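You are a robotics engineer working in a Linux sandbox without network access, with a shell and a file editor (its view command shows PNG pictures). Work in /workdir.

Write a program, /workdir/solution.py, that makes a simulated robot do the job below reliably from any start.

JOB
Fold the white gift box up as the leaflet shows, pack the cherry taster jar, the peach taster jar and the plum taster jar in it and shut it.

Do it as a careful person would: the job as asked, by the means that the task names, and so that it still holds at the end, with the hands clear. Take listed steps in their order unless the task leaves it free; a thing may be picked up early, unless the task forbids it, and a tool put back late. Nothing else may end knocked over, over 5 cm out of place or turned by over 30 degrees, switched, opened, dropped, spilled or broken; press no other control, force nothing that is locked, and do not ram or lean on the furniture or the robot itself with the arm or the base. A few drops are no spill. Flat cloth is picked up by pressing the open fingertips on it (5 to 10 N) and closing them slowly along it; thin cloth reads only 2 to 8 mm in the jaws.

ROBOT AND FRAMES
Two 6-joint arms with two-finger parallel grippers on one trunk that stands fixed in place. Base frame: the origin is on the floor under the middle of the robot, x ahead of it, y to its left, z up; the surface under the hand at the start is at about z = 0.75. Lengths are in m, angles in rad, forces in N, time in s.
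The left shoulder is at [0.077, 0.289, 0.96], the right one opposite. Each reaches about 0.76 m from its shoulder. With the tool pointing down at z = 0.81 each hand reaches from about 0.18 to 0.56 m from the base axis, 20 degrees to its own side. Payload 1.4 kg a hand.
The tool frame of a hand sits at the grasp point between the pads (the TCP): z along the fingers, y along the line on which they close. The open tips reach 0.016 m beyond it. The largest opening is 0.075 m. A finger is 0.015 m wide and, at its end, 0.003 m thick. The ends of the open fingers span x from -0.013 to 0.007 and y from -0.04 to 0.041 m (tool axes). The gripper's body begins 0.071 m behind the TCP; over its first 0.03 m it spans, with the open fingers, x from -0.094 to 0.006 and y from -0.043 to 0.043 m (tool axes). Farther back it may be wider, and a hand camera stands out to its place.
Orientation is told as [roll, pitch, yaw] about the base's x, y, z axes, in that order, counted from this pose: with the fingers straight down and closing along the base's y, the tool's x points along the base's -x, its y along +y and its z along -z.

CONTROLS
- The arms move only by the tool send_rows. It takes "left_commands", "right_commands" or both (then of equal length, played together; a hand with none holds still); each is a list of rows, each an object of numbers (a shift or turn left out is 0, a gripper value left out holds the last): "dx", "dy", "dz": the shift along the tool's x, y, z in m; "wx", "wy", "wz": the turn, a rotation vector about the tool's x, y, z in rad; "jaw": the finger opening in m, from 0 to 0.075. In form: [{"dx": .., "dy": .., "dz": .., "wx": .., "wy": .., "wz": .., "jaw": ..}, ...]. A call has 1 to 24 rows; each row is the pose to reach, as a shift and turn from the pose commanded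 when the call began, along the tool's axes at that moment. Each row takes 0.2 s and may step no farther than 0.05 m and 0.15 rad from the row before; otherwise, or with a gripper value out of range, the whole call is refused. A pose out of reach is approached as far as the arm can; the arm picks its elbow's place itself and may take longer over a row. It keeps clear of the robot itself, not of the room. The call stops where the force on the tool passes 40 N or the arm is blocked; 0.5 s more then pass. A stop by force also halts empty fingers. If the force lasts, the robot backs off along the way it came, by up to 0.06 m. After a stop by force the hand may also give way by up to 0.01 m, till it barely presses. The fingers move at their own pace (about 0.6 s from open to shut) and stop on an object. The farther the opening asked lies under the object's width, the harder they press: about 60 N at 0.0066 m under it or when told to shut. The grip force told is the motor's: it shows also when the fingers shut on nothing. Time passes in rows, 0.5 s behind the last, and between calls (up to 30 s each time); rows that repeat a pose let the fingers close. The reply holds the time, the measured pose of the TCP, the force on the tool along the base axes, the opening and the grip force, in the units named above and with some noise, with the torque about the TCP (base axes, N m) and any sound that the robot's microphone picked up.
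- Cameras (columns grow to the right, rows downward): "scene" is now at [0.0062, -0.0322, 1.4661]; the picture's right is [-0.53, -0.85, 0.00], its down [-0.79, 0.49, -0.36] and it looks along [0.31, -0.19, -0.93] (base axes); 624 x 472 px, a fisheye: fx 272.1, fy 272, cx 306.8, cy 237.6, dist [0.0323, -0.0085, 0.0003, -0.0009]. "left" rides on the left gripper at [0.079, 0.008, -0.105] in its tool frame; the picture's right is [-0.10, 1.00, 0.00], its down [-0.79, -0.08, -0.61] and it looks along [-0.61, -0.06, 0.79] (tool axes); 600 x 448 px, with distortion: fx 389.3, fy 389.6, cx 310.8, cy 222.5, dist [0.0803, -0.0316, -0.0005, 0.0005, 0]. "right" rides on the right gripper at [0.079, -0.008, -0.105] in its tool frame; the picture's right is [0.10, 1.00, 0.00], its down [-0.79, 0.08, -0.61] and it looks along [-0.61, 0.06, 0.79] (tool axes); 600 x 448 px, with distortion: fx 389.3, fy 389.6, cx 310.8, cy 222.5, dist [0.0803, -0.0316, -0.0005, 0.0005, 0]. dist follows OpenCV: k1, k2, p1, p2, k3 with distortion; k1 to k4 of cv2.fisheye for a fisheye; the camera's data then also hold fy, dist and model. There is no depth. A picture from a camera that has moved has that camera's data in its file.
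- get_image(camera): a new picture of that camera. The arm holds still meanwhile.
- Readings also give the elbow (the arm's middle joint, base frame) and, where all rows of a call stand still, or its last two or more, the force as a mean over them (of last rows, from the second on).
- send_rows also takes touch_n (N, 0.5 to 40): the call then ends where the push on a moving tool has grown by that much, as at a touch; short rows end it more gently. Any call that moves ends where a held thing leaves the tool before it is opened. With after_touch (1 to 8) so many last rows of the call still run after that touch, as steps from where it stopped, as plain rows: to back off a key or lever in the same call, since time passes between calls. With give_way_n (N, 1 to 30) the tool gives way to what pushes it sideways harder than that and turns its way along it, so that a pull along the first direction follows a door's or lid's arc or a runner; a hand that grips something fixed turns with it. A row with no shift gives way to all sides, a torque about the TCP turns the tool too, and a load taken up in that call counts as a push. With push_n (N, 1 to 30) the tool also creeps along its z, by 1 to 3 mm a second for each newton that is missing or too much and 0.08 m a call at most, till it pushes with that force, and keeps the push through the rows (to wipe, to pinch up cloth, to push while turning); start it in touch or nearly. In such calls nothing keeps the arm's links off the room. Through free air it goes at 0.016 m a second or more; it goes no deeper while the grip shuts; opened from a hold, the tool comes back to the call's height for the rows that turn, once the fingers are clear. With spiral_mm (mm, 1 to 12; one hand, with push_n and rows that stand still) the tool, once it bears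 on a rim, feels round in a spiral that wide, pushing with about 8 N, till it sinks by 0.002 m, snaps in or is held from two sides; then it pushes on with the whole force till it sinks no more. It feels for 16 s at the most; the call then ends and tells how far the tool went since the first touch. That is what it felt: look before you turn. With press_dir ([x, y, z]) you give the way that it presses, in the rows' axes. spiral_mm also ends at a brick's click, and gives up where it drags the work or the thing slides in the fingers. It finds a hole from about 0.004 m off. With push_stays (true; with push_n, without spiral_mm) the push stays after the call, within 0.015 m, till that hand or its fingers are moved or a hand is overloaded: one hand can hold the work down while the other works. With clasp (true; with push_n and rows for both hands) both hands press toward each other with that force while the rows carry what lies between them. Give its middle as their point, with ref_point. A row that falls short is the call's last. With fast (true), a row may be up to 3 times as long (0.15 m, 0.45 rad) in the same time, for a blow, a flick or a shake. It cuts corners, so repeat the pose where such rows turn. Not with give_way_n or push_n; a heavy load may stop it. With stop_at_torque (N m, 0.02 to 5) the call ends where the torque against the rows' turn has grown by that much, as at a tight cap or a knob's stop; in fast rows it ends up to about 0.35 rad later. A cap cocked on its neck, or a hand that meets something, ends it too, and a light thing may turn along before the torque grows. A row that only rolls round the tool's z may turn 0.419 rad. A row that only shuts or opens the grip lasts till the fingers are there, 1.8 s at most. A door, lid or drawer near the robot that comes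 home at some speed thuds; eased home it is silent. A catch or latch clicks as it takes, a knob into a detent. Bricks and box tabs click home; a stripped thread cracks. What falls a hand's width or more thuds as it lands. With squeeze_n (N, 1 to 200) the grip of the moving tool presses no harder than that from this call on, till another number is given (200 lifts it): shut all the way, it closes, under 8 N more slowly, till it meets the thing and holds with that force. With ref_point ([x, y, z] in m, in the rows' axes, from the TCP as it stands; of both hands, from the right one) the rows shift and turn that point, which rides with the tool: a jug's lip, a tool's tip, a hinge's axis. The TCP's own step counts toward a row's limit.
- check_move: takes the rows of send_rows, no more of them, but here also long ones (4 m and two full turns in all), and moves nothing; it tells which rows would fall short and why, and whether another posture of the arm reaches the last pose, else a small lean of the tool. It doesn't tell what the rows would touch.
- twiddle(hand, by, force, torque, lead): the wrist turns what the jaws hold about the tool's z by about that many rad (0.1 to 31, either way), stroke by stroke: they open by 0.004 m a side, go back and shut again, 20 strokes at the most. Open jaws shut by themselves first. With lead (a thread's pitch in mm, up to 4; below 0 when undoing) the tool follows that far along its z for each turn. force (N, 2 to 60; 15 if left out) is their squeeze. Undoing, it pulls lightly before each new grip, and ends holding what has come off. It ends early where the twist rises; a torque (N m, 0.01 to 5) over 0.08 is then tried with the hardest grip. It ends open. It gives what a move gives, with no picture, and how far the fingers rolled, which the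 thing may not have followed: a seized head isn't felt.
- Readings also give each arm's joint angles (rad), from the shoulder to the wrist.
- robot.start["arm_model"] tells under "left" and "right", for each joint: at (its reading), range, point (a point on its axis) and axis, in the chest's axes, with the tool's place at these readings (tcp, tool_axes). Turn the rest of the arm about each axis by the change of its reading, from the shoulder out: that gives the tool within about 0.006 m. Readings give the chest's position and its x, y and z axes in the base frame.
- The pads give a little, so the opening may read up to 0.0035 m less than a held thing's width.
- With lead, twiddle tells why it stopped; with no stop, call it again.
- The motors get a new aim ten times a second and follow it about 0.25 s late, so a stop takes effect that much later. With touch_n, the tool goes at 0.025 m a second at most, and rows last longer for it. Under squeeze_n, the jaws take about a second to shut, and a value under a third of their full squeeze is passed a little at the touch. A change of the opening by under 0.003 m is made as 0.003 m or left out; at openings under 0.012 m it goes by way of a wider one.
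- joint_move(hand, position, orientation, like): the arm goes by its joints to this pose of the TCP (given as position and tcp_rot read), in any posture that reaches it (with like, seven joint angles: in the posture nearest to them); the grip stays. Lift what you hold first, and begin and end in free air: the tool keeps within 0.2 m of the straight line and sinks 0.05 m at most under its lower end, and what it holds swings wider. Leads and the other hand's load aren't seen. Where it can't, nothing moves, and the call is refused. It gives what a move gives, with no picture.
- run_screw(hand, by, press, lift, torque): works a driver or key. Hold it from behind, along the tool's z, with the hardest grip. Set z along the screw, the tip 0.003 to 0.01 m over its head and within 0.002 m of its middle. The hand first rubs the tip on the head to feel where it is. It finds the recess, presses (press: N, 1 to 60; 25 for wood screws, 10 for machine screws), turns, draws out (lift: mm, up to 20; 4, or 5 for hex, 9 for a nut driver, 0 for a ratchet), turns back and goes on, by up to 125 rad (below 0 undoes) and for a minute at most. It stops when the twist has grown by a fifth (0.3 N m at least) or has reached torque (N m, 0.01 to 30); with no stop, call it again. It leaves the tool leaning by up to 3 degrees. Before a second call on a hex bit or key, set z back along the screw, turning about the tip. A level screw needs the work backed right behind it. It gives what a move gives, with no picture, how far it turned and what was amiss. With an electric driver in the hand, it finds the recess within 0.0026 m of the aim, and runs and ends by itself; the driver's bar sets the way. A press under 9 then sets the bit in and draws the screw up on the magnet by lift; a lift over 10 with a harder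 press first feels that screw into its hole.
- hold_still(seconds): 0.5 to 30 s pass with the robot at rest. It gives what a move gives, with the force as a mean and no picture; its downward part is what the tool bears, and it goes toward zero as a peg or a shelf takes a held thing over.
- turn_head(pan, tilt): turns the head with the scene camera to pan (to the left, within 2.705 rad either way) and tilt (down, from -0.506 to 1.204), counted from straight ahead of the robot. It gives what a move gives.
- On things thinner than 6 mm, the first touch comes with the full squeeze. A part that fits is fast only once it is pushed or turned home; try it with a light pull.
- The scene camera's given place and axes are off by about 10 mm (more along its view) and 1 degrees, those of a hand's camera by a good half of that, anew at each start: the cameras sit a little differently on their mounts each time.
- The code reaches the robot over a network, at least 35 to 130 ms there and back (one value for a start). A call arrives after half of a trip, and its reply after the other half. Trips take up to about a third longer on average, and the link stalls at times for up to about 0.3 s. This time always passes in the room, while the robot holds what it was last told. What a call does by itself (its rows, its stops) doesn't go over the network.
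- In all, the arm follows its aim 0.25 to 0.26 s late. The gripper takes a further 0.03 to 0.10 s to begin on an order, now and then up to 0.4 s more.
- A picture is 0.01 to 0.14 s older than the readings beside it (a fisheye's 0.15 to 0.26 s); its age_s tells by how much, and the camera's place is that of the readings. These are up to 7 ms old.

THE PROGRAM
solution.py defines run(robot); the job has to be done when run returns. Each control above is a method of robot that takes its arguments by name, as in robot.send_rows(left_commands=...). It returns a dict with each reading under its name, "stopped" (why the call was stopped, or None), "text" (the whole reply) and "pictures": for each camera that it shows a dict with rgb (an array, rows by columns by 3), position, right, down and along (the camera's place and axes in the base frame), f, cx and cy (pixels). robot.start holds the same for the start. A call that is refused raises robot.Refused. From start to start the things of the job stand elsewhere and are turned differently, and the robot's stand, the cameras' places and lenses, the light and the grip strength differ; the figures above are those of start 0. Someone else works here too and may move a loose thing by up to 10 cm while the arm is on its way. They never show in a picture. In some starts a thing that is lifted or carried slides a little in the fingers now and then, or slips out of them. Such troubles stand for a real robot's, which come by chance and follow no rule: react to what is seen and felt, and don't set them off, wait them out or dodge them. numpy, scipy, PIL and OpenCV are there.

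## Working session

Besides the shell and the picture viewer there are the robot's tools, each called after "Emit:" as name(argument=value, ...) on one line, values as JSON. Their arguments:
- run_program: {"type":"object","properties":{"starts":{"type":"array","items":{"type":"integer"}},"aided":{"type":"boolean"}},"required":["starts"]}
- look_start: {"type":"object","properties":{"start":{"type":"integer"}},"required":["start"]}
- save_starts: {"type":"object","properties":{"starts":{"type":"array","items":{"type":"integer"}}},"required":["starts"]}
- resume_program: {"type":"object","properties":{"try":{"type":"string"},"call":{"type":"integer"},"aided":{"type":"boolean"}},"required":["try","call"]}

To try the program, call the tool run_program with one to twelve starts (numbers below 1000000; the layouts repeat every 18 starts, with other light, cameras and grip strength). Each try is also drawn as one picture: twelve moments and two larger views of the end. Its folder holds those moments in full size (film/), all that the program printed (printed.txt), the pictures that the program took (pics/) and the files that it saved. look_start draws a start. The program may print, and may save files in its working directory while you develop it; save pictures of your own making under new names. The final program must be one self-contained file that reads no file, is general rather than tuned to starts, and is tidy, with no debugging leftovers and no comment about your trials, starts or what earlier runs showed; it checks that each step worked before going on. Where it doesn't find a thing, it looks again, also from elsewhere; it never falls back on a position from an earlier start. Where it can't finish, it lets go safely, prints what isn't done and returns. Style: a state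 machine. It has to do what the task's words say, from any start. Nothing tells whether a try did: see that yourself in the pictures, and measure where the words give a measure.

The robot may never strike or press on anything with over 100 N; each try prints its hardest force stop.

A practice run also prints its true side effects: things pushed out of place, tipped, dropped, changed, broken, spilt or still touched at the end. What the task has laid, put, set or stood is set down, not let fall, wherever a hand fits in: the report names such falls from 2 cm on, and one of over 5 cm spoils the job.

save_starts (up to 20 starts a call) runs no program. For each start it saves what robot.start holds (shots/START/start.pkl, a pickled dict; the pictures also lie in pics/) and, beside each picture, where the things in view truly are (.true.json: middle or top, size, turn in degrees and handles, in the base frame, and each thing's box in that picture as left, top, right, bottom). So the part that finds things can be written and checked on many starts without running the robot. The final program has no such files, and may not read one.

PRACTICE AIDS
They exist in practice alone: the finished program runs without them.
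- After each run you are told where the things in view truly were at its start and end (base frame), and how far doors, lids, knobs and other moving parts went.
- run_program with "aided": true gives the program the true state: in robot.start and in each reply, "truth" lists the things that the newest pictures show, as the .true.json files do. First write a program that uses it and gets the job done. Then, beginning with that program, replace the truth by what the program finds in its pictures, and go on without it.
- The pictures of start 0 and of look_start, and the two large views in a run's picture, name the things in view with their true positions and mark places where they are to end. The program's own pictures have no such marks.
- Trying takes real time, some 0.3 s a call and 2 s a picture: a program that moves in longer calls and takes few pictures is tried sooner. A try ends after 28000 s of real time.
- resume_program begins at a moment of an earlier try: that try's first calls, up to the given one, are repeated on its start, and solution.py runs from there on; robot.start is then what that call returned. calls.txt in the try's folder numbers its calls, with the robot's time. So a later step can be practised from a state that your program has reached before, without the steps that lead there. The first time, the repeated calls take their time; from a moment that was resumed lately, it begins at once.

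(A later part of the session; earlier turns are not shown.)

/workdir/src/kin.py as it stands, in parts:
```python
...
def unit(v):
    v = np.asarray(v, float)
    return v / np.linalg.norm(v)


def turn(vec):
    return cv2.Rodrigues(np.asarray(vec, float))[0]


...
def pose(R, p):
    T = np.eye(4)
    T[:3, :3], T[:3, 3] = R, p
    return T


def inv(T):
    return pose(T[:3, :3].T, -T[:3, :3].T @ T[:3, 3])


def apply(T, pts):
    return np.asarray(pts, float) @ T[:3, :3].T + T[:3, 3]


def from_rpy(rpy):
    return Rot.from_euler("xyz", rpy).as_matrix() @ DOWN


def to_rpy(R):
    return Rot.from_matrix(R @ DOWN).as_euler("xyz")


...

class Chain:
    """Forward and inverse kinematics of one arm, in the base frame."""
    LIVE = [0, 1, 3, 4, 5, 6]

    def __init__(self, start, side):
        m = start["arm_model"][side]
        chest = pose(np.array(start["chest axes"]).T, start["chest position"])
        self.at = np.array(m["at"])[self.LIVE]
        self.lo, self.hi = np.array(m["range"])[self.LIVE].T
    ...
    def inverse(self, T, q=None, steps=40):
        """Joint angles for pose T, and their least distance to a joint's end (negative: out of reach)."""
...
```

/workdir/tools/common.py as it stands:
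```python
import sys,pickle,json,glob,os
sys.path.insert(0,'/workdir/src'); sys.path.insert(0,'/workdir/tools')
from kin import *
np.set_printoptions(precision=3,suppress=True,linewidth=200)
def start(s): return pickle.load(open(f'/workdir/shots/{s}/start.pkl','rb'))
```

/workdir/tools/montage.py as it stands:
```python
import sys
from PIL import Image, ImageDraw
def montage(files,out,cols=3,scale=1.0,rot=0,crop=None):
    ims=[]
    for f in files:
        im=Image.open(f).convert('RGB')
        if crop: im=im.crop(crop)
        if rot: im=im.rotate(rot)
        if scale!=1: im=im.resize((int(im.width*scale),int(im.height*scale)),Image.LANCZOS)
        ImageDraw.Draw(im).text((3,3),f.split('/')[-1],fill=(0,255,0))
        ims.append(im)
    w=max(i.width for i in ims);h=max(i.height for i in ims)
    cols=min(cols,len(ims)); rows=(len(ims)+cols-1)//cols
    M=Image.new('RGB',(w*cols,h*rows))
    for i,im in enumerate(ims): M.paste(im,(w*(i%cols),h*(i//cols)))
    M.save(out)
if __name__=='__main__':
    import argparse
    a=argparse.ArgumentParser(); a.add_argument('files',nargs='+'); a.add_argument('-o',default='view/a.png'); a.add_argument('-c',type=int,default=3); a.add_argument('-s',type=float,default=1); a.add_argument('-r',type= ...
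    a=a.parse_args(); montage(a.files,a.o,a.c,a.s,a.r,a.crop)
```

Emit:
run_program(starts=[16])

```text
start 16: the program ran to its end; ended at 29 s after 37 calls; force stops 0; side effects: none; picture: runs/004_start16/film.png
truly, at the start (base frame, m): white gift box middle [0.325, 0.271, 0.751], turned -96.0 degrees; cherry taster jar middle [0.452, -0.12, 0.773], turned 121.0 degrees; white gift box inside top [0.329, 0.271, 0.753], turned -96.0 degrees; peach taster jar middle [0.383, -0.161, 0.773], turned 121.0 degrees; plum taster jar middle [0.315, -0.202, 0.773], turned 121.0 degrees; white gift box right outer wall middle [0.312, 0.148, 0.751], turned to -0.0 degrees (shut 90.0, open 0.0); white gift box right back ear middle [0.393, 0.151, 0.751], turned to 0.0 degrees (shut 90.0, open 0.0); white gift box right wall top middle [0.309, 0.114, 0.751], turned to -0.0 degrees (shut 90.0, open 0.0); white gift box back wall middle [0.407, 0.263, 0.751], turned to -0.0 degrees (shut 90.0, open 0.0); white gift box right front ear middle [0.233, 0.168, 0.751], turned to -0.0 degrees (shut 90.0, open 0.0); white gift box right inner wall middle [0.305, 0.082, 0.751], turned to -0.0 degrees (shut 90.0, open 0.0); white gift box front wall middle [0.244, 0.28, 0.751], turned to 0.0 degrees (shut 90.0, open 0.0); white gift box right lid wing middle [0.476, 0.151, 0.751], turned to 0.0 degrees (shut 90.0, open 0.0); white gift box lid middle [0.487, 0.254, 0.751], turned to -0.0 degrees (shut 90.0, open 0.0); white gift box left back ear middle [0.417, 0.375, 0.751], turned to 0.0 degrees (shut 90.0, open 0.0); white gift box left outer wall middle [0.338, 0.395, 0.751], turned to -0.0 degrees (shut 90.0, open 0.0)
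truly, at the end (base frame, m): white gift box middle [0.325, 0.271, 0.751], turned -96.0 degrees; cherry taster jar middle [0.452, -0.12, 0.773], turned 121.0 degrees; white gift box inside top [0.329, 0.271, 0.753], turned -96.0 degrees; peach taster jar middle [0.383, -0.161, 0.773], turned 121.0 degrees; plum taster jar middle [0.315, -0.202, 0.773], turned 121.0 degrees; white gift box right inner wall middle [0.305, 0.082, 0.751], turned to -0.0 degrees (shut 90.0, open 0.0); white gift box right wall top middle [0.309, 0.114, 0.751], turned to -0.0 degrees (shut 90.0, open 0.0); white gift box right outer wall middle [0.312, 0.148, 0.751], turned to -0.0 degrees (shut 90.0, open 0.0); taster jar tray middle [0.383, -0.161, 0.755], turned 121.0 degrees; white gift box right back ear middle [0.393, 0.151, 0.751], turned to 0.0 degrees (shut 90.0, open 0.0); white gift box right front ear middle [0.233, 0.168, 0.751], turned to -0.0 degrees (shut 90.0, open 0.0); white gift box right lid wing middle [0.476, 0.151, 0.751], turned to 0.0 degrees (shut 90.0, open 0.0); white gift box back wall middle [0.407, 0.263, 0.751], turned to -0.0 degrees (shut 90.0, open 0.0); white gift box front wall middle [0.244, 0.28, 0.751], turned to 0.0 degrees (shut 90.0, open 0.0); white gift box lid middle [0.487, 0.254, 0.751], turned to -0.0 degrees (shut 90.0, open 0.0); white gift box tuck flap middle [0.563, 0.246, 0.751], turned to -0.0 degrees (shut 90.0, open 0.0)
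truly, parts that move: white gift box right outer wall turns from 90 (shut) to 0 (open) degrees: -0 at the start, -0 to -0 on the way, -0 at the end; white gift box right back ear turns from 90 (shut) to 0 (open) degrees: 0 at the start, 0 to 0 on the way, 0 at the end; white gift box right wall top turns from 90 (shut) to 0 (open) degrees: -0 at the start, -0 to -0 on the way, -0 at the end; white gift box back wall turns from 90 (shut) to 0 (open) degrees: -0 at the start, -0 to -0 on the way, -0 at the end; white gift box right front ear turns from 90 (shut) to 0 (open) degrees: -0 at the start, -0 to -0 on the way, -0 at the end; white gift box right inner wall turns from 90 (shut) to 0 (open) degrees: -0 at the start, -0 to -0 on the way, -0 at the end; white gift box front wall turns from 90 (shut) to 0 (open) degrees: 0 at the start, 0 to 0 on the way, 0 at the end; white gift box right lid wing turns from 90 (shut) to 0 (open) degrees: 0 at the start, 0 to 0 on the way, 0 at the end
0.6394063798834946
0.7328680626386626
[0.3591, -0.0995, 0.8515] [0.005, -0.002, -0.897]
0.5829353397307518
[0.3606, -0.1007, 0.8507] [0.007, -0.005, -0.108]
0.563432855428995
[0.3603, -0.1009, 0.8516] [0.0, -0.007, 0.695]
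0.5965508061505618
[0.3598, -0.1009, 0.8475] [0.007, 0.007, 1.494]
0.4699950726546436
[0.3594, -0.1014, 0.8482] [0.007, 0.0, 2.294]
0.6394063798834946
[0.3592, -0.0996, 0.8507] [0.001, 0.0, -0.892]
0.5829353397307518
[0.3608, -0.1005, 0.8506] [0.007, -0.008, -0.105]
0.563432855428995
[0.3603, -0.1002, 0.851] [-0.002, -0.004, 0.695]
0.5965508061505618
[0.3601, -0.1007, 0.8482] [0.001, 0.002, 1.494]
0.4699950726546436
[0.3601, -0.1005, 0.8485] [0.005, 0.001, 2.295]
```

```bash
cd /workdir; ls runs/004_start16/pics/*.png | tr '\n' ' '; python3 tools/montage.py $(ls runs/004_start16/pics/*_left.png | sed -n 2,11p) $(ls runs/004_start16/pics/*_right.png | tail -1) $(ls runs/004_start16/pics/*_scene.png | tail -1) -r 180 -c 4 -s 0.8
```

```text
runs/004_start16/pics/000_left.png runs/004_start16/pics/000_right.png runs/004_start16/pics/000_scene.png runs/004_start16/pics/008_left.png runs/004_start16/pics/011_left.png runs/004_start16/pics/015_left.png runs/004_start16/pics/018_left.png runs/004_start16/pics/021_left.png runs/004_start16/pics/026_left.png runs/004_start16/pics/030_left.png runs/004_start16/pics/033_left.png runs/004_start16/pics/036_left.png runs/004_start16/pics/040_left.png runs/004_start16/pics/041_right.png runs/004_start16/pics/042_scene.png 
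```

View /workdir/view/a.png

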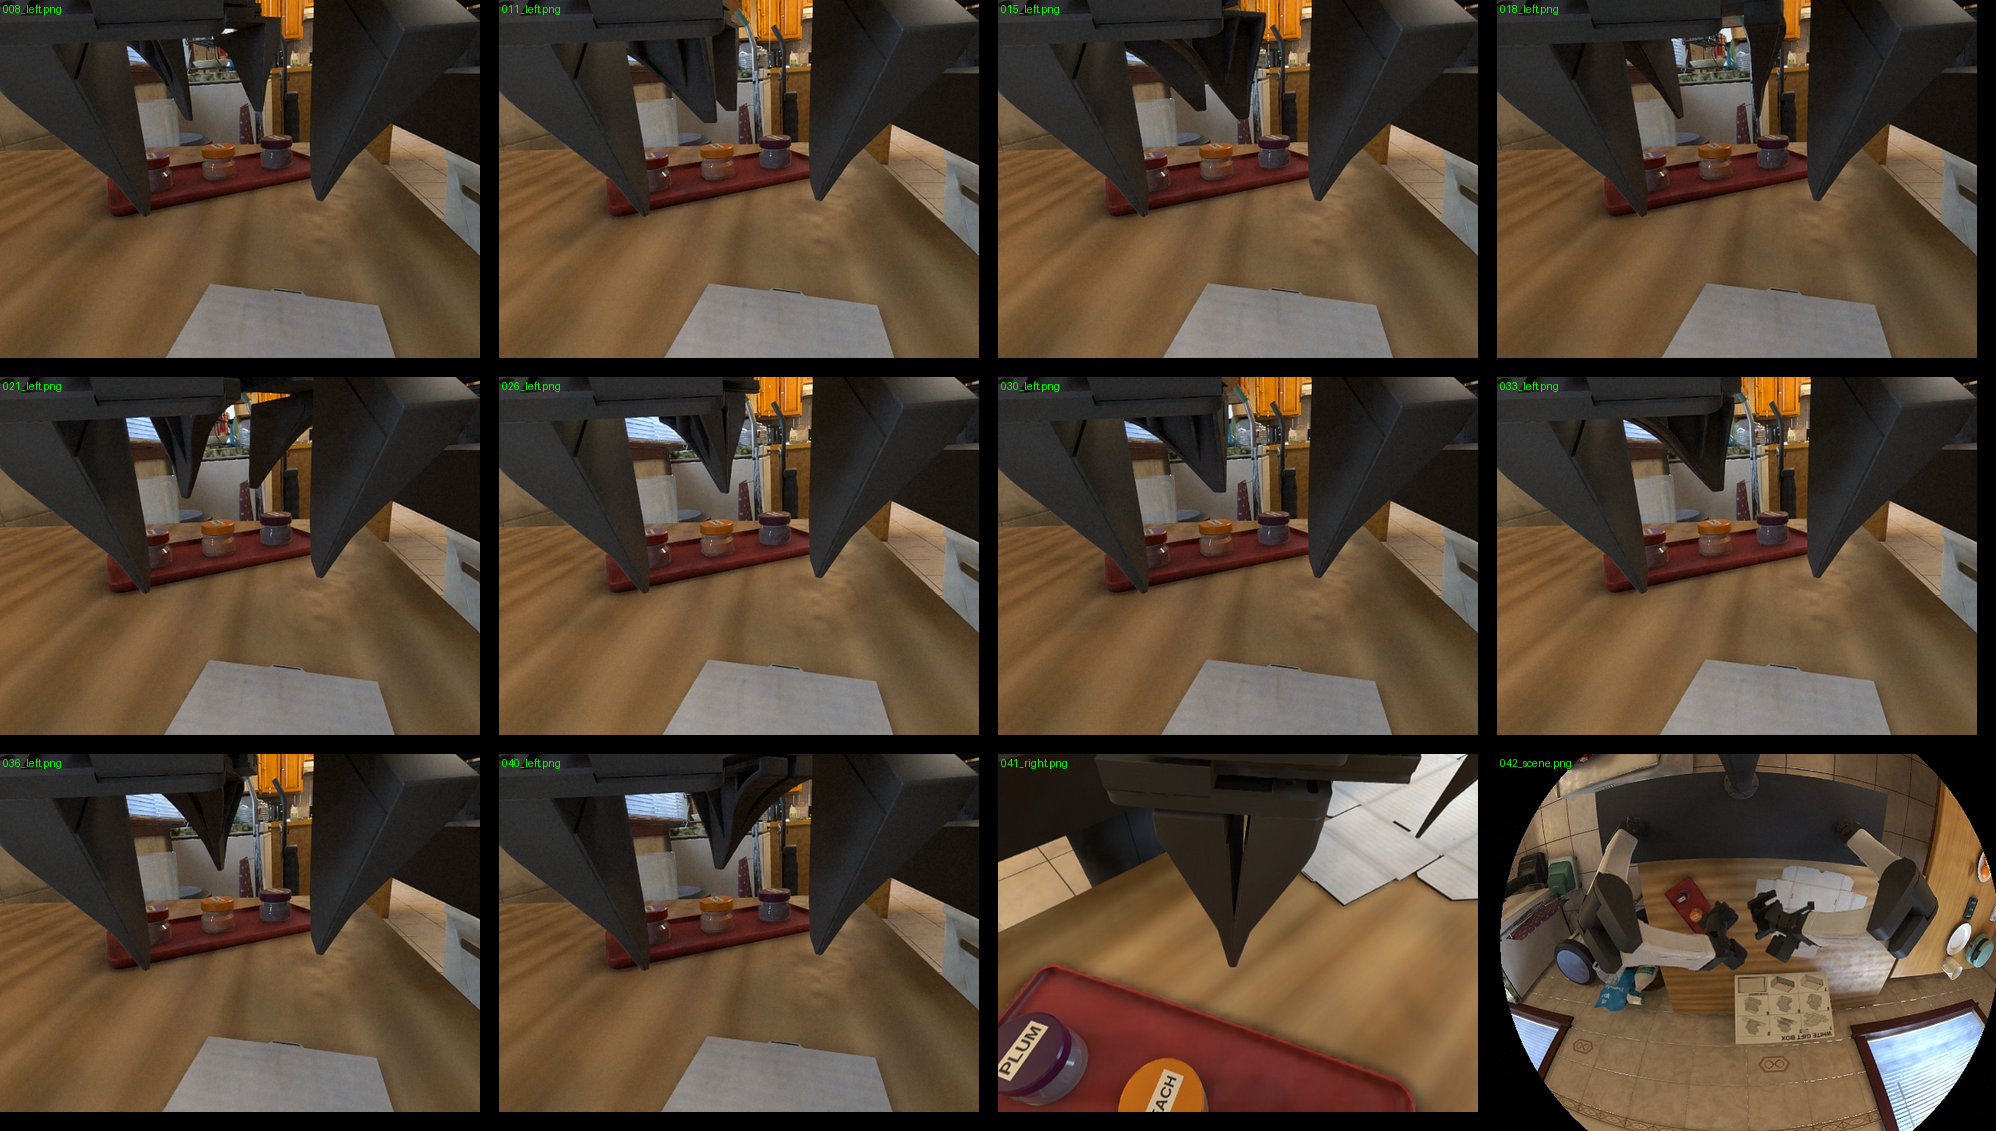

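```bash
cd /workdir; cat > exp/e1.py <<'EOF'
def run(robot):
    L=Chain(robot.start,'left');R=Chain(robot.start,'right')
    def jm(hand,T):
        try:
            robot.joint_move(hand=hand,position=list(T[:3,3]),orientation=list(to_rpy(T[:3,:3])));return True
        except robot.Refused as e:
            print('refused',hand,e);return False
    robot.turn_head(pan=0.0, tilt=1.0)
    jm('left',pose(from_rpy([0,0,0]),[0.25,0.42,1.0]))
    first=True
    import json
    log=[]
    for jaw,rolls in ((0.075,[-1.57,0]),(0.0,[0,0.8,1.57,0,-0.8,-1.57])):
        robot.send_rows(right_commands=[{'jaw':jaw}]*3)
        for k,roll in enumerate(rolls):
            R0=from_rpy([0,-1.2,1.57])
            c=np.array([0.36,0.17,0.86])
            Rr=R0@turn([0,0,roll])
            Tr=pose(Rr,c+Rr@[0.044,0,0]); print(R.inverse(Tr)[1])
            if first:
                jm('right',pose(from_rpy([0,-0.6,1.0]),[0.36,0.0,0.93]))
            jm('right',Tr)
            if first:
                Tl=pose(from_rpy([0,0.0,0.0]),[0.335,0.135,1.04]); print(L.inverse(Tl)[1])
                jm('left',Tl); first=False
            r=robot.hold_still(seconds=0.5); print(r['right_position'],r['right_tcp_rot'])
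            robot.get_image(camera='left')
            log.append([r['right_position'],r['right_tcp_rot']])
    json.dump(log,open('log.json','w'))
    robot.get_image(camera='scene')
EOF
cat src/kin.py exp/e1.py > solution.py; python3 - <<'EOF'
import sys; sys.path.insert(0,'tools')
from common import *
s=start(16)
L=Chain(s,'left');R=Chain(s,'right')
for roll in [0,0.8,1.57,-0.8,-1.57]:
    Rr=from_rpy([0,-1.2,1.57])@turn([0,0,roll]);print(R.inverse(pose(Rr,np.array([0.36,0.17,0.86])+Rr@[0.044,0,0])))
print(L.inverse(pose(from_rpy([0,0.0,0.0]),[0.335,0.135,1.04])))
EOF
```

```text
(array([ 0.81 ,  0.783,  1.893, -0.613,  0.874, -0.332]), np.float64(0.8389569546989987))
(array([ 0.81 ,  0.783,  1.893, -0.613,  0.874,  0.468]), np.float64(0.8390014263433739))
(array([ 0.81 ,  0.783,  1.893, -0.613,  0.874,  1.239]), np.float64(0.8209677656734953))
(array([ 0.81 ,  0.783,  1.894, -0.613,  0.874, -1.132]), np.float64(0.8389495153178578))
(array([ 0.819,  0.881,  2.028, -0.849,  0.883,  2.659]), -1.0)
(array([0.477, 0.381, 1.127, 1.633, 1.571, 0.477]), np.float64(-0.09745548825972428))
```

Emit:
run_program(starts=[16], aided=true)

```text
start 16: the program ran to its end; ended at 25 s after 31 calls; force stops 0; side effects: none; picture: runs/005_start16/film.png
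truly, at the start (base frame, m): white gift box middle [0.325, 0.271, 0.751], turned -96.0 degrees; cherry taster jar middle [0.452, -0.12, 0.773], turned 121.0 degrees; white gift box inside top [0.329, 0.271, 0.753], turned -96.0 degrees; peach taster jar middle [0.383, -0.161, 0.773], turned 121.0 degrees; plum taster jar middle [0.315, -0.202, 0.773], turned 121.0 degrees; white gift box right outer wall middle [0.312, 0.148, 0.751], turned to -0.0 degrees (shut 90.0, open 0.0); white gift box right back ear middle [0.393, 0.151, 0.751], turned to 0.0 degrees (shut 90.0, open 0.0); white gift box right wall top middle [0.309, 0.114, 0.751], turned to -0.0 degrees (shut 90.0, open 0.0); white gift box back wall middle [0.407, 0.263, 0.751], turned to -0.0 degrees (shut 90.0, open 0.0); white gift box right front ear middle [0.233, 0.168, 0.751], turned to -0.0 degrees (shut 90.0, open 0.0); white gift box right inner wall middle [0.305, 0.082, 0.751], turned to -0.0 degrees (shut 90.0, open 0.0); white gift box front wall middle [0.244, 0.28, 0.751], turned to 0.0 degrees (shut 90.0, open 0.0); white gift box right lid wing middle [0.476, 0.151, 0.751], turned to 0.0 degrees (shut 90.0, open 0.0); white gift box lid middle [0.487, 0.254, 0.751], turned to -0.0 degrees (shut 90.0, open 0.0); white gift box left back ear middle [0.417, 0.375, 0.751], turned to 0.0 degrees (shut 90.0, open 0.0); white gift box left outer wall middle [0.338, 0.395, 0.751], turned to -0.0 degrees (shut 90.0, open 0.0)
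truly, at the end (base frame, m): white gift box middle [0.325, 0.271, 0.751], turned -96.0 degrees; white gift box inside top [0.329, 0.271, 0.753], turned -96.0 degrees; peach taster jar middle [0.383, -0.161, 0.773], turned 121.0 degrees; plum taster jar middle [0.315, -0.202, 0.773], turned 121.0 degrees; white gift box right back ear middle [0.393, 0.151, 0.751], turned to 0.0 degrees (shut 90.0, open 0.0); white gift box right lid wing middle [0.476, 0.151, 0.751], turned to 0.0 degrees (shut 90.0, open 0.0); white gift box back wall middle [0.407, 0.263, 0.751], turned to -0.0 degrees (shut 90.0, open 0.0); white gift box right outer wall middle [0.312, 0.148, 0.751], turned to -0.0 degrees (shut 90.0, open 0.0); white gift box right wall top middle [0.309, 0.114, 0.751], turned to -0.0 degrees (shut 90.0, open 0.0); white gift box lid middle [0.487, 0.254, 0.751], turned to -0.0 degrees (shut 90.0, open 0.0); white gift box right inner wall middle [0.305, 0.082, 0.751], turned to -0.0 degrees (shut 90.0, open 0.0); white gift box right front ear middle [0.233, 0.168, 0.751], turned to -0.0 degrees (shut 90.0, open 0.0); white gift box tuck flap middle [0.563, 0.246, 0.751], turned to -0.0 degrees (shut 90.0, open 0.0); white gift box front wall middle [0.244, 0.28, 0.751], turned to 0.0 degrees (shut 90.0, open 0.0); white gift box left back ear middle [0.417, 0.375, 0.751], turned to 0.0 degrees (shut 90.0, open 0.0); white gift box left lid wing middle [0.498, 0.358, 0.751], turned to 0.0 degrees (shut 90.0, open 0.0)
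truly, parts that move: white gift box right outer wall turns from 90 (shut) to 0 (open) degrees: -0 at the start, -0 to -0 on the way, -0 at the end; white gift box right back ear turns from 90 (shut) to 0 (open) degrees: 0 at the start, 0 to 0 on the way, 0 at the end; white gift box right wall top turns from 90 (shut) to 0 (open) degrees: -0 at the start, -0 to -0 on the way, -0 at the end; white gift box back wall turns from 90 (shut) to 0 (open) degrees: -0 at the start, -0 to -0 on the way, -0 at the end; white gift box right front ear turns from 90 (shut) to 0 (open) degrees: -0 at the start, -0 to -0 on the way, -0 at the end; white gift box right inner wall turns from 90 (shut) to 0 (open) degrees: -0 at the start, -0 to -0 on the way, -0 at the end; white gift box front wall turns from 90 (shut) to 0 (open) degrees: 0 at the start, 0 to 0 on the way, 0 at the end; white gift box right lid wing turns from 90 (shut) to 0 (open) degrees: 0 at the start, 0 to 0 on the way, 0 at the end
-1.0
-0.09745548825972428
refused left it found no way there; nothing moved
[0.4066, 0.1702, 0.866] [-1.206, 0.003, 3.133]
0.8389569546989987
[0.3607, 0.1534, 0.82] [-0.01, -1.199, 1.576]
0.8389569546989987
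[0.3605, 0.1537, 0.8201] [-0.009, -1.199, 1.576]
0.8390014263433739
[0.3288, 0.1587, 0.8327] [1.072, -0.712, 0.339]
0.8209677656734953
[0.3161, 0.1697, 0.861] [1.199, 0.0, -0.002]
0.8389569546989987
[0.3605, 0.1538, 0.8206] [0.002, -1.205, 1.567]
0.8389495153178578
[0.3915, 0.1583, 0.8311] [-1.065, -0.712, 2.794]
-1.0
[0.4044, 0.1698, 0.8601] [-1.201, -0.003, 3.137]
```

```bash
cd /workdir; python3 - <<'EOF'
s=open('src/kin.py').read()
i=s.index('class Chain:')
s=s[:i]+'''def wrap(a):
    return (a + np.pi) % (2 * np.pi) - np.pi


class Chain:
    """Kinematics of one arm in the base frame: a yaw joint, three pitch joints, a side bend and a roll."""
    LIVE = [0, 1, 3, 4, 5, 6]

    def __init__(self, start, side):
        m = start["arm_model"][side]
        chest = pose(np.array(start["chest axes"]).T, start["chest position"])
        self.at = np.array(m["at"])[self.LIVE]
        self.lo, self.hi = np.array(m["range"])[self.LIVE].T
        self.point = P = apply(chest, np.array(m["point"])[self.LIVE])
        self.axis = np.array([unit(chest[:3, :3] @ m["axis"][i]) for i in self.LIVE])
        self.tool = chest @ pose(Rot.from_matrix(np.array(m["tool_axes"]).T).as_matrix(), m["tcp"])
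        wrist = P[5] + self.axis[5] * ((P[4] - P[5]) @ self.axis[5])
        self.wrist = apply(inv(self.tool), wrist)
        self.shoulder = np.linalg.norm(P[1, :2] - P[0, :2]), P[1, 2]
        self.links = [np.linalg.norm(d) for d in (P[2] - P[1], P[3] - P[2], wrist - P[3])]
        self.zero = self.angles(self.tool)[0]
        self.sign = np.array([np.sign(self.angles(self.forward(self.at + d)[0])[0][i] - self.zero[i])
                              for i, d in enumerate(0.02 * np.eye(6))])

    def forward(self, q):
        """Tool pose, and a point and the direction of each joint's axis."""
        R, p = np.eye(3), np.zeros(3)
        points, axes = np.empty((6, 3)), np.empty((6, 3))
        for i in range(6):
            points[i], axes[i] = R @ self.point[i] + p, R @ self.axis[i]
            R = R @ turn(self.axis[i] * (q[i] - self.at[i]))
            p = points[i] - R @ self.point[i]
        return pose(R, p) @ self.tool, points, axes

    def jacobian(self, q):
        T, points, axes = self.forward(q)
        return np.vstack([np.cross(axes, T[:3, 3] - points).T, axes.T])

    def angles(self, T):
        """Geometric joint angles for one pose or a stack of poses, and the length of reach left over."""
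        R = T[..., :3, :3]
        W = T[..., :3, 3] + R @ self.wrist
        dx, dy = W[..., 0] - self.point[0, 0], W[..., 1] - self.point[0, 1]
        yaw = np.arctan2(dy, dx)
        c, s = np.cos(yaw), np.sin(yaw)
        out = R[..., 0, :] * c[..., None] + R[..., 1, :] * s[..., None]
        side = R[..., 1, :] * c[..., None] - R[..., 0, :] * s[..., None]
        dip = np.arctan2(-R[..., 2, 2], out[..., 2])
        upper, fore, hand = self.links
        r = np.hypot(dx, dy) - hand * np.cos(dip) - self.shoulder[0]
        z = W[..., 2] + hand * np.sin(dip) - self.shoulder[1]
        span, aim = np.hypot(r, z), np.arctan2(-z, r)
        first = aim - np.arccos(np.clip((upper ** 2 + span ** 2 - fore ** 2) / (2 * upper * span), -1, 1))
        second = aim + np.arccos(np.clip((fore ** 2 + span ** 2 - upper ** 2) / (2 * fore * span), -1, 1))
        u = -out * np.sin(dip)[..., None] - R[..., 2, :] * np.cos(dip)[..., None]
        g = [yaw, first, second - first, dip - second, np.arcsin(np.clip(side[..., 2], -1, 1)),
             np.arctan2(u[..., 1], u[..., 0])]
        return np.stack(g, -1), upper + fore - span

    def inverse(self, T):
        """Joint angles for the poses T and their least distance to a joint's end (negative: out of reach)."""
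        g, spare = self.angles(np.asarray(T))
        middle = (self.lo + self.hi) / 2
        q = middle + wrap(self.at + self.sign * (g - self.zero) - middle)
        return q, np.minimum(np.minimum(q - self.lo, self.hi - q).min(-1), 10 * spare - 0.05)
'''
open('src/kin.py','w').write(s)
EOF
python3 - <<'EOF'
import sys; sys.path.insert(0,'tools')
from common import *
s=start(16)
for side in ('left','right'):
    L=Chain(s,side); print(L.wrist,L.links,L.shoulder,L.sign)
    rng=np.random.default_rng(0);E=[]
    for i in range(300):
        q=L.at+rng.uniform(-1,1,6)*[.8,.5,.5,1,1,1.5]
        T=L.forward(q)[0]; E.append(np.abs(L.inverse(T)[0]-q).max())
    print(np.percentile(E,[50,90,99,100]))
L=Chain(s,'left')
for p,o in [([0.335,0.135,1.04],-0.2),([0.335,0.135,1.02],-0.1),([0.31,0.135,1.02],-0.1)]:
    print(L.inverse(pose(from_rpy([0,o,0.0]),p)))
EOF
sed -i 's/from_rpy(\[0,0.0,0.0\]),\[0.335,0.135,1.04\]/from_rpy([0,-0.1,0.0]),[0.325,0.135,1.02]/' exp/e1.py; cat src/kin.py exp/e1.py > solution.py
```

```text
[-0.044 -0.    -0.166] [np.float64(0.2639942991808725), np.float64(0.2521834451346876), np.float64(0.07400346654406245)] (np.float64(0.019985995096566993), np.float64(0.9601)) [-1.  1.  1.  1.  1.  1.]
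[0.    0.    0.    0.001]
[-0.044 -0.    -0.166] [np.float64(0.26399956439357997), np.float64(0.25220271608370914), np.float64(0.07391760535520499)] (np.float64(0.020039211561336444), np.float64(0.9601)) [ 1.  1.  1.  1. -1. -1.]
[0. 0. 0. 0.]
(array([0.525, 0.202, 1.345, 1.421, 1.671, 0.516]), np.float64(0.11443033356516596))
(array([0.5  , 0.269, 1.346, 1.439, 1.619, 0.498]), np.float64(0.09738757383443608))
(array([0.537, 0.182, 1.455, 1.419, 1.622, 0.535]), np.float64(0.1164115140421147))
```

Emit:
run_program(starts=[16], aided=true)

```text
start 16: the program ran to its end; ended at 26 s after 31 calls; force stops 0; side effects: none; picture: runs/006_start16/film.png
truly, at the start (base frame, m): white gift box middle [0.325, 0.271, 0.751], turned -96.0 degrees; cherry taster jar middle [0.452, -0.12, 0.773], turned 121.0 degrees; white gift box inside top [0.329, 0.271, 0.753], turned -96.0 degrees; peach taster jar middle [0.383, -0.161, 0.773], turned 121.0 degrees; plum taster jar middle [0.315, -0.202, 0.773], turned 121.0 degrees; white gift box right outer wall middle [0.312, 0.148, 0.751], turned to -0.0 degrees (shut 90.0, open 0.0); white gift box right back ear middle [0.393, 0.151, 0.751], turned to 0.0 degrees (shut 90.0, open 0.0); white gift box right wall top middle [0.309, 0.114, 0.751], turned to -0.0 degrees (shut 90.0, open 0.0); white gift box back wall middle [0.407, 0.263, 0.751], turned to -0.0 degrees (shut 90.0, open 0.0); white gift box right front ear middle [0.233, 0.168, 0.751], turned to -0.0 degrees (shut 90.0, open 0.0); white gift box right inner wall middle [0.305, 0.082, 0.751], turned to -0.0 degrees (shut 90.0, open 0.0); white gift box front wall middle [0.244, 0.28, 0.751], turned to 0.0 degrees (shut 90.0,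 open 0.0); white gift box right lid wing middle [0.476, 0.151, 0.751], turned to 0.0 degrees (shut 90.0, open 0.0); white gift box lid middle [0.487, 0.254, 0.751], turned to -0.0 degrees (shut 90.0, open 0.0); white gift box left back ear middle [0.417, 0.375, 0.751], turned to 0.0 degrees (shut 90.0, open 0.0); white gift box left outer wall middle [0.338, 0.395, 0.751], turned to -0.0 degrees (shut 90.0, open 0.0)
truly, at the end (base frame, m): white gift box middle [0.325, 0.271, 0.751], turned -96.0 degrees; white gift box inside top [0.329, 0.271, 0.753], turned -96.0 degrees; peach taster jar middle [0.383, -0.161, 0.773], turned 121.0 degrees; plum taster jar middle [0.315, -0.202, 0.773], turned 121.0 degrees; white gift box right back ear middle [0.393, 0.151, 0.751], turned to 0.0 degrees (shut 90.0, open 0.0); white gift box right lid wing middle [0.476, 0.151, 0.751], turned to 0.0 degrees (shut 90.0, open 0.0); white gift box back wall middle [0.407, 0.263, 0.751], turned to -0.0 degrees (shut 90.0, open 0.0); white gift box right outer wall middle [0.312, 0.148, 0.751], turned to -0.0 degrees (shut 90.0, open 0.0); white gift box right wall top middle [0.309, 0.114, 0.751], turned to -0.0 degrees (shut 90.0, open 0.0); white gift box lid middle [0.487, 0.254, 0.751], turned to -0.0 degrees (shut 90.0, open 0.0); white gift box right inner wall middle [0.305, 0.082, 0.751], turned to -0.0 degrees (shut 90.0, open 0.0); white gift box right front ear middle [0.233, 0.168, 0.751], turned to -0.0 degrees (shut 90.0, open 0.0); white gift box tuck flap middle [0.563, 0.246, 0.751], turned to -0.0 degrees (shut 90.0, open 0.0); white gift box front wall middle [0.244, 0.28, 0.751], turned to 0.0 degrees (shut 90.0, open 0.0); white gift box left back ear middle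 [0.417, 0.375, 0.751], turned to 0.0 degrees (shut 90.0, open 0.0); white gift box left lid wing middle [0.498, 0.358, 0.751], turned to 0.0 degrees (shut 90.0, open 0.0)
truly, parts that move: white gift box right outer wall turns from 90 (shut) to 0 (open) degrees: -0 at the start, -0 to -0 on the way, -0 at the end; white gift box right back ear turns from 90 (shut) to 0 (open) degrees: 0 at the start, 0 to 0 on the way, 0 at the end; white gift box right wall top turns from 90 (shut) to 0 (open) degrees: -0 at the start, -0 to -0 on the way, -0 at the end; white gift box back wall turns from 90 (shut) to 0 (open) degrees: -0 at the start, -0 to -0 on the way, -0 at the end; white gift box right front ear turns from 90 (shut) to 0 (open) degrees: -0 at the start, -0 to -0 on the way, -0 at the end; white gift box right inner wall turns from 90 (shut) to 0 (open) degrees: -0 at the start, -0 to -0 on the way, -0 at the end; white gift box front wall turns from 90 (shut) to 0 (open) degrees: 0 at the start, 0 to 0 on the way, 0 at the end; white gift box right lid wing turns from 90 (shut) to 0 (open) degrees: 0 at the start, 0 to 0 on the way, 0 at the end
0.15788980078939918
0.10618084202971345
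[0.4069, 0.17, 0.8661] [-1.208, 0.004, 3.131]
0.8389353418657641
[0.3607, 0.1537, 0.8207] [-0.007, -1.201, 1.576]
0.8389353418657641
[0.3612, 0.1544, 0.8218] [-0.009, -1.206, 1.578]
0.8390082792426499
[0.3296, 0.159, 0.8333] [1.075, -0.715, 0.339]
0.8209782495337552
[0.3165, 0.1703, 0.862] [1.204, -0.002, -0.002]
0.8389353418657641
[0.3603, 0.1538, 0.8204] [0.005, -1.203, 1.564]
0.8388934461084723
[0.3919, 0.1585, 0.8322] [-1.073, -0.707, 2.799]
0.15788980078939918
[0.4041, 0.1697, 0.8611] [-1.202, -0.005, 3.136]
```

```bash
cd /workdir; d=$(ls -d runs/* | tail -1); python3 tools/montage.py $(ls $d/pics/*_left.png | sed -n 2,11p) $(ls $d/pics/*_scene.png | tail -1) -c 3
```

```text
(no output)
```

View /workdir/view/a.png

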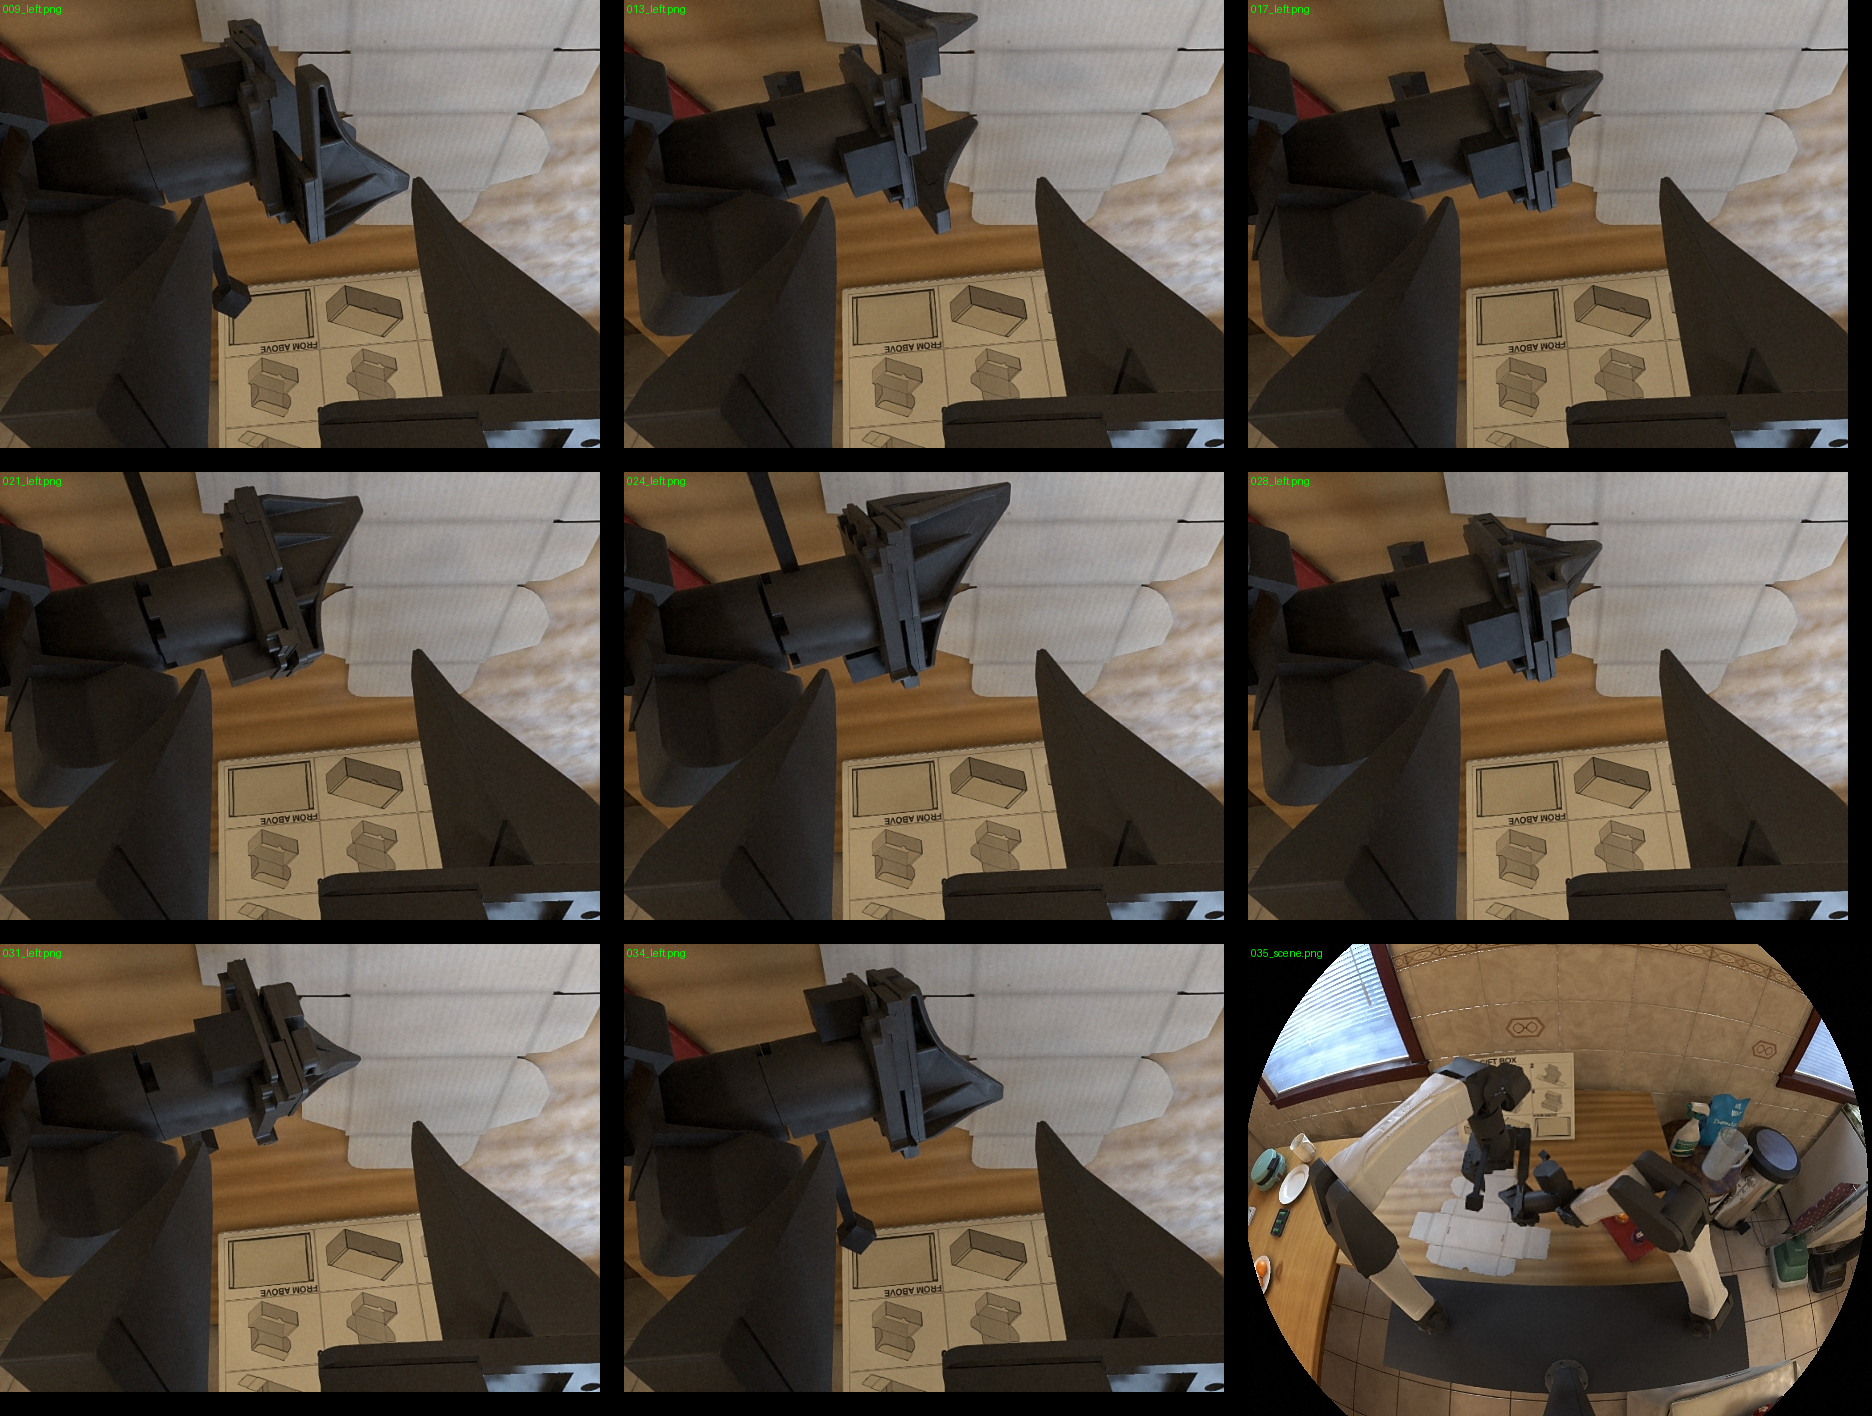

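```bash
cd /workdir; cat > src/cam.py <<'EOF'


class View:
    """A picture with its camera model."""

    def __init__(self, pic):
        self.rgb = pic["rgb"]
        R = np.array([pic["right"], pic["down"], pic["along"]], float).T
        self.T = pose(Rot.from_matrix(R).as_matrix(), pic["position"])
        self.f = np.array([pic["f"], pic.get("fy", pic["f"])], float)
        self.c = np.array([pic["cx"], pic["cy"]], float)
        self.k = np.r_[pic.get("dist", []), np.zeros(5)][:5]
        self.fisheye = pic.get("model") == "fisheye"
        self.size = np.array(self.rgb.shape[1::-1])

    def pixels(self, P):
        """Pixels of points given in the camera's own frame."""
        k = self.k
        if self.fisheye:
            r = np.hypot(P[..., 0], P[..., 1]) + 1e-12
            a = np.arctan2(r, P[..., 2])
            s = a * a
            xy = P[..., :2] * (a * (1 + s * (k[0] + s * (k[1] + s * (k[2] + s * k[3])))) / r)[..., None]
        else:
            xy = P[..., :2] / np.maximum(P[..., 2:], 1e-3)
            x, y = xy[..., 0], xy[..., 1]
            s = np.minimum(x * x + y * y, 1.5)
            g = 1 + s * (k[0] + s * (k[1] + s * k[4]))
            xy = np.stack([x * g + 2 * k[2] * x * y + k[3] * (s + 2 * x * x),
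                           y * g + k[2] * (s + 2 * y * y) + 2 * k[3] * x * y], -1)
        return xy * self.f + self.c

    def project(self, pts, T=None):
        return self.pixels(apply(inv(self.T if T is None else T), pts))

    def rays(self, px):
        """Unit rays through pixels, in the camera's own frame."""
        px = np.asarray(px, float).reshape(-1, 1, 2)
        K = np.array([[self.f[0], 0, self.c[0]], [0, self.f[1], self.c[1]], [0, 0, 1]])
        if self.fisheye:
            xy = cv2.fisheye.undistortPoints(px, K, self.k[:4].copy())
        else:
            xy = cv2.undistortPoints(px, K, self.k)
        d = np.c_[xy.reshape(-1, 2), np.ones(len(px))]
        return d / np.linalg.norm(d, axis=1, keepdims=True)

    def on_level(self, px, z, T=None):
        """Where the rays through pixels meet the level z."""
        T = self.T if T is None else T
        d = self.rays(px) @ T[:3, :3].T
        return T[:3, 3] + d * ((z - T[2, 3]) / d[:, 2])[:, None]

    def sample(self, pts, img=None, T=None):
        """The picture's values at a 2-d array of points."""
        px = self.project(pts, T).astype(np.float32)
        return cv2.remap(self.rgb if img is None else img, px[..., 0], px[..., 1], cv2.INTER_LINEAR)
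EOF
cat >> tools/common.py <<'EOF'
exec(open('/workdir/src/cam.py').read())
from PIL import Image
def loadpic(f):
    d=json.load(open(f.replace('.png','.json'))); d['rgb']=np.array(Image.open(f).convert('RGB')); return View(d)
def save(img,f='view/a.png'): Image.fromarray(img).save('/workdir/'+f)
def gridlines(im,u,v,step=0.01,lab=2):
    for a in np.arange(np.ceil(min(u[0],u[-1])/step),max(u[0],u[-1])/step):
        x=int(np.argmin(abs(u-a*step))); im[:,x]=im[:,x]*0.6+np.array([0,100,0])
        if a%lab==0: cv2.putText(im,'%d'%round(a*step*1000),(x+2,12),0,0.4,(255,255,0))
    for a in np.arange(np.ceil(min(v[0],v[-1])/step),max(v[0],v[-1])/step):
        x=int(np.argmin(abs(v-a*step))); im[x]=im[x]*0.6+np.array([0,100,0])
        if a%lab==0: cv2.putText(im,'%d'%round(a*step*1000),(2,x-2),0,0.4,(255,255,0))
    return im
EOF
python3 - <<'EOF'
import sys; sys.path.insert(0,'tools')
from common import *
d='runs/006_start16'; log=json.load(open(d+'/log.json')); fs=sorted(glob.glob(d+'/pics/*_left.png'))[1:]
out=[]
g=lambda im:(255*(im/255.)**0.55).astype(np.uint8)
for k in (4,7):
    v=loadpic(fs[k]); T=pose(from_rpy(log[k][1]),log[k][0])
    u=np.arange(-0.12,0.11,0.00035); w=np.arange(-0.2,0.035,0.00035)
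    U,W=np.meshgrid(u,w); im=g(v.sample(apply(T,np.stack([U,0*U,W],-1)))); out.append(gridlines(im,u,w))
v=loadpic('runs/004_start16/pics/041_right.png')
T=pose(from_rpy([0.005, 0.001, 2.295]),[0.3601, -0.1005, 0.8485])
u=np.arange(-0.06,0.06,0.0002); w=np.linspace(-0.1,0.0342,out[0].shape[0]); U,W=np.meshgrid(u,w)
out.append(gridlines(g(v.sample(apply(T,np.stack([0*U+0.005,U,W],-1)))),u,w))
save(np.hstack(out))
EOF
```

```text
(no output)
```

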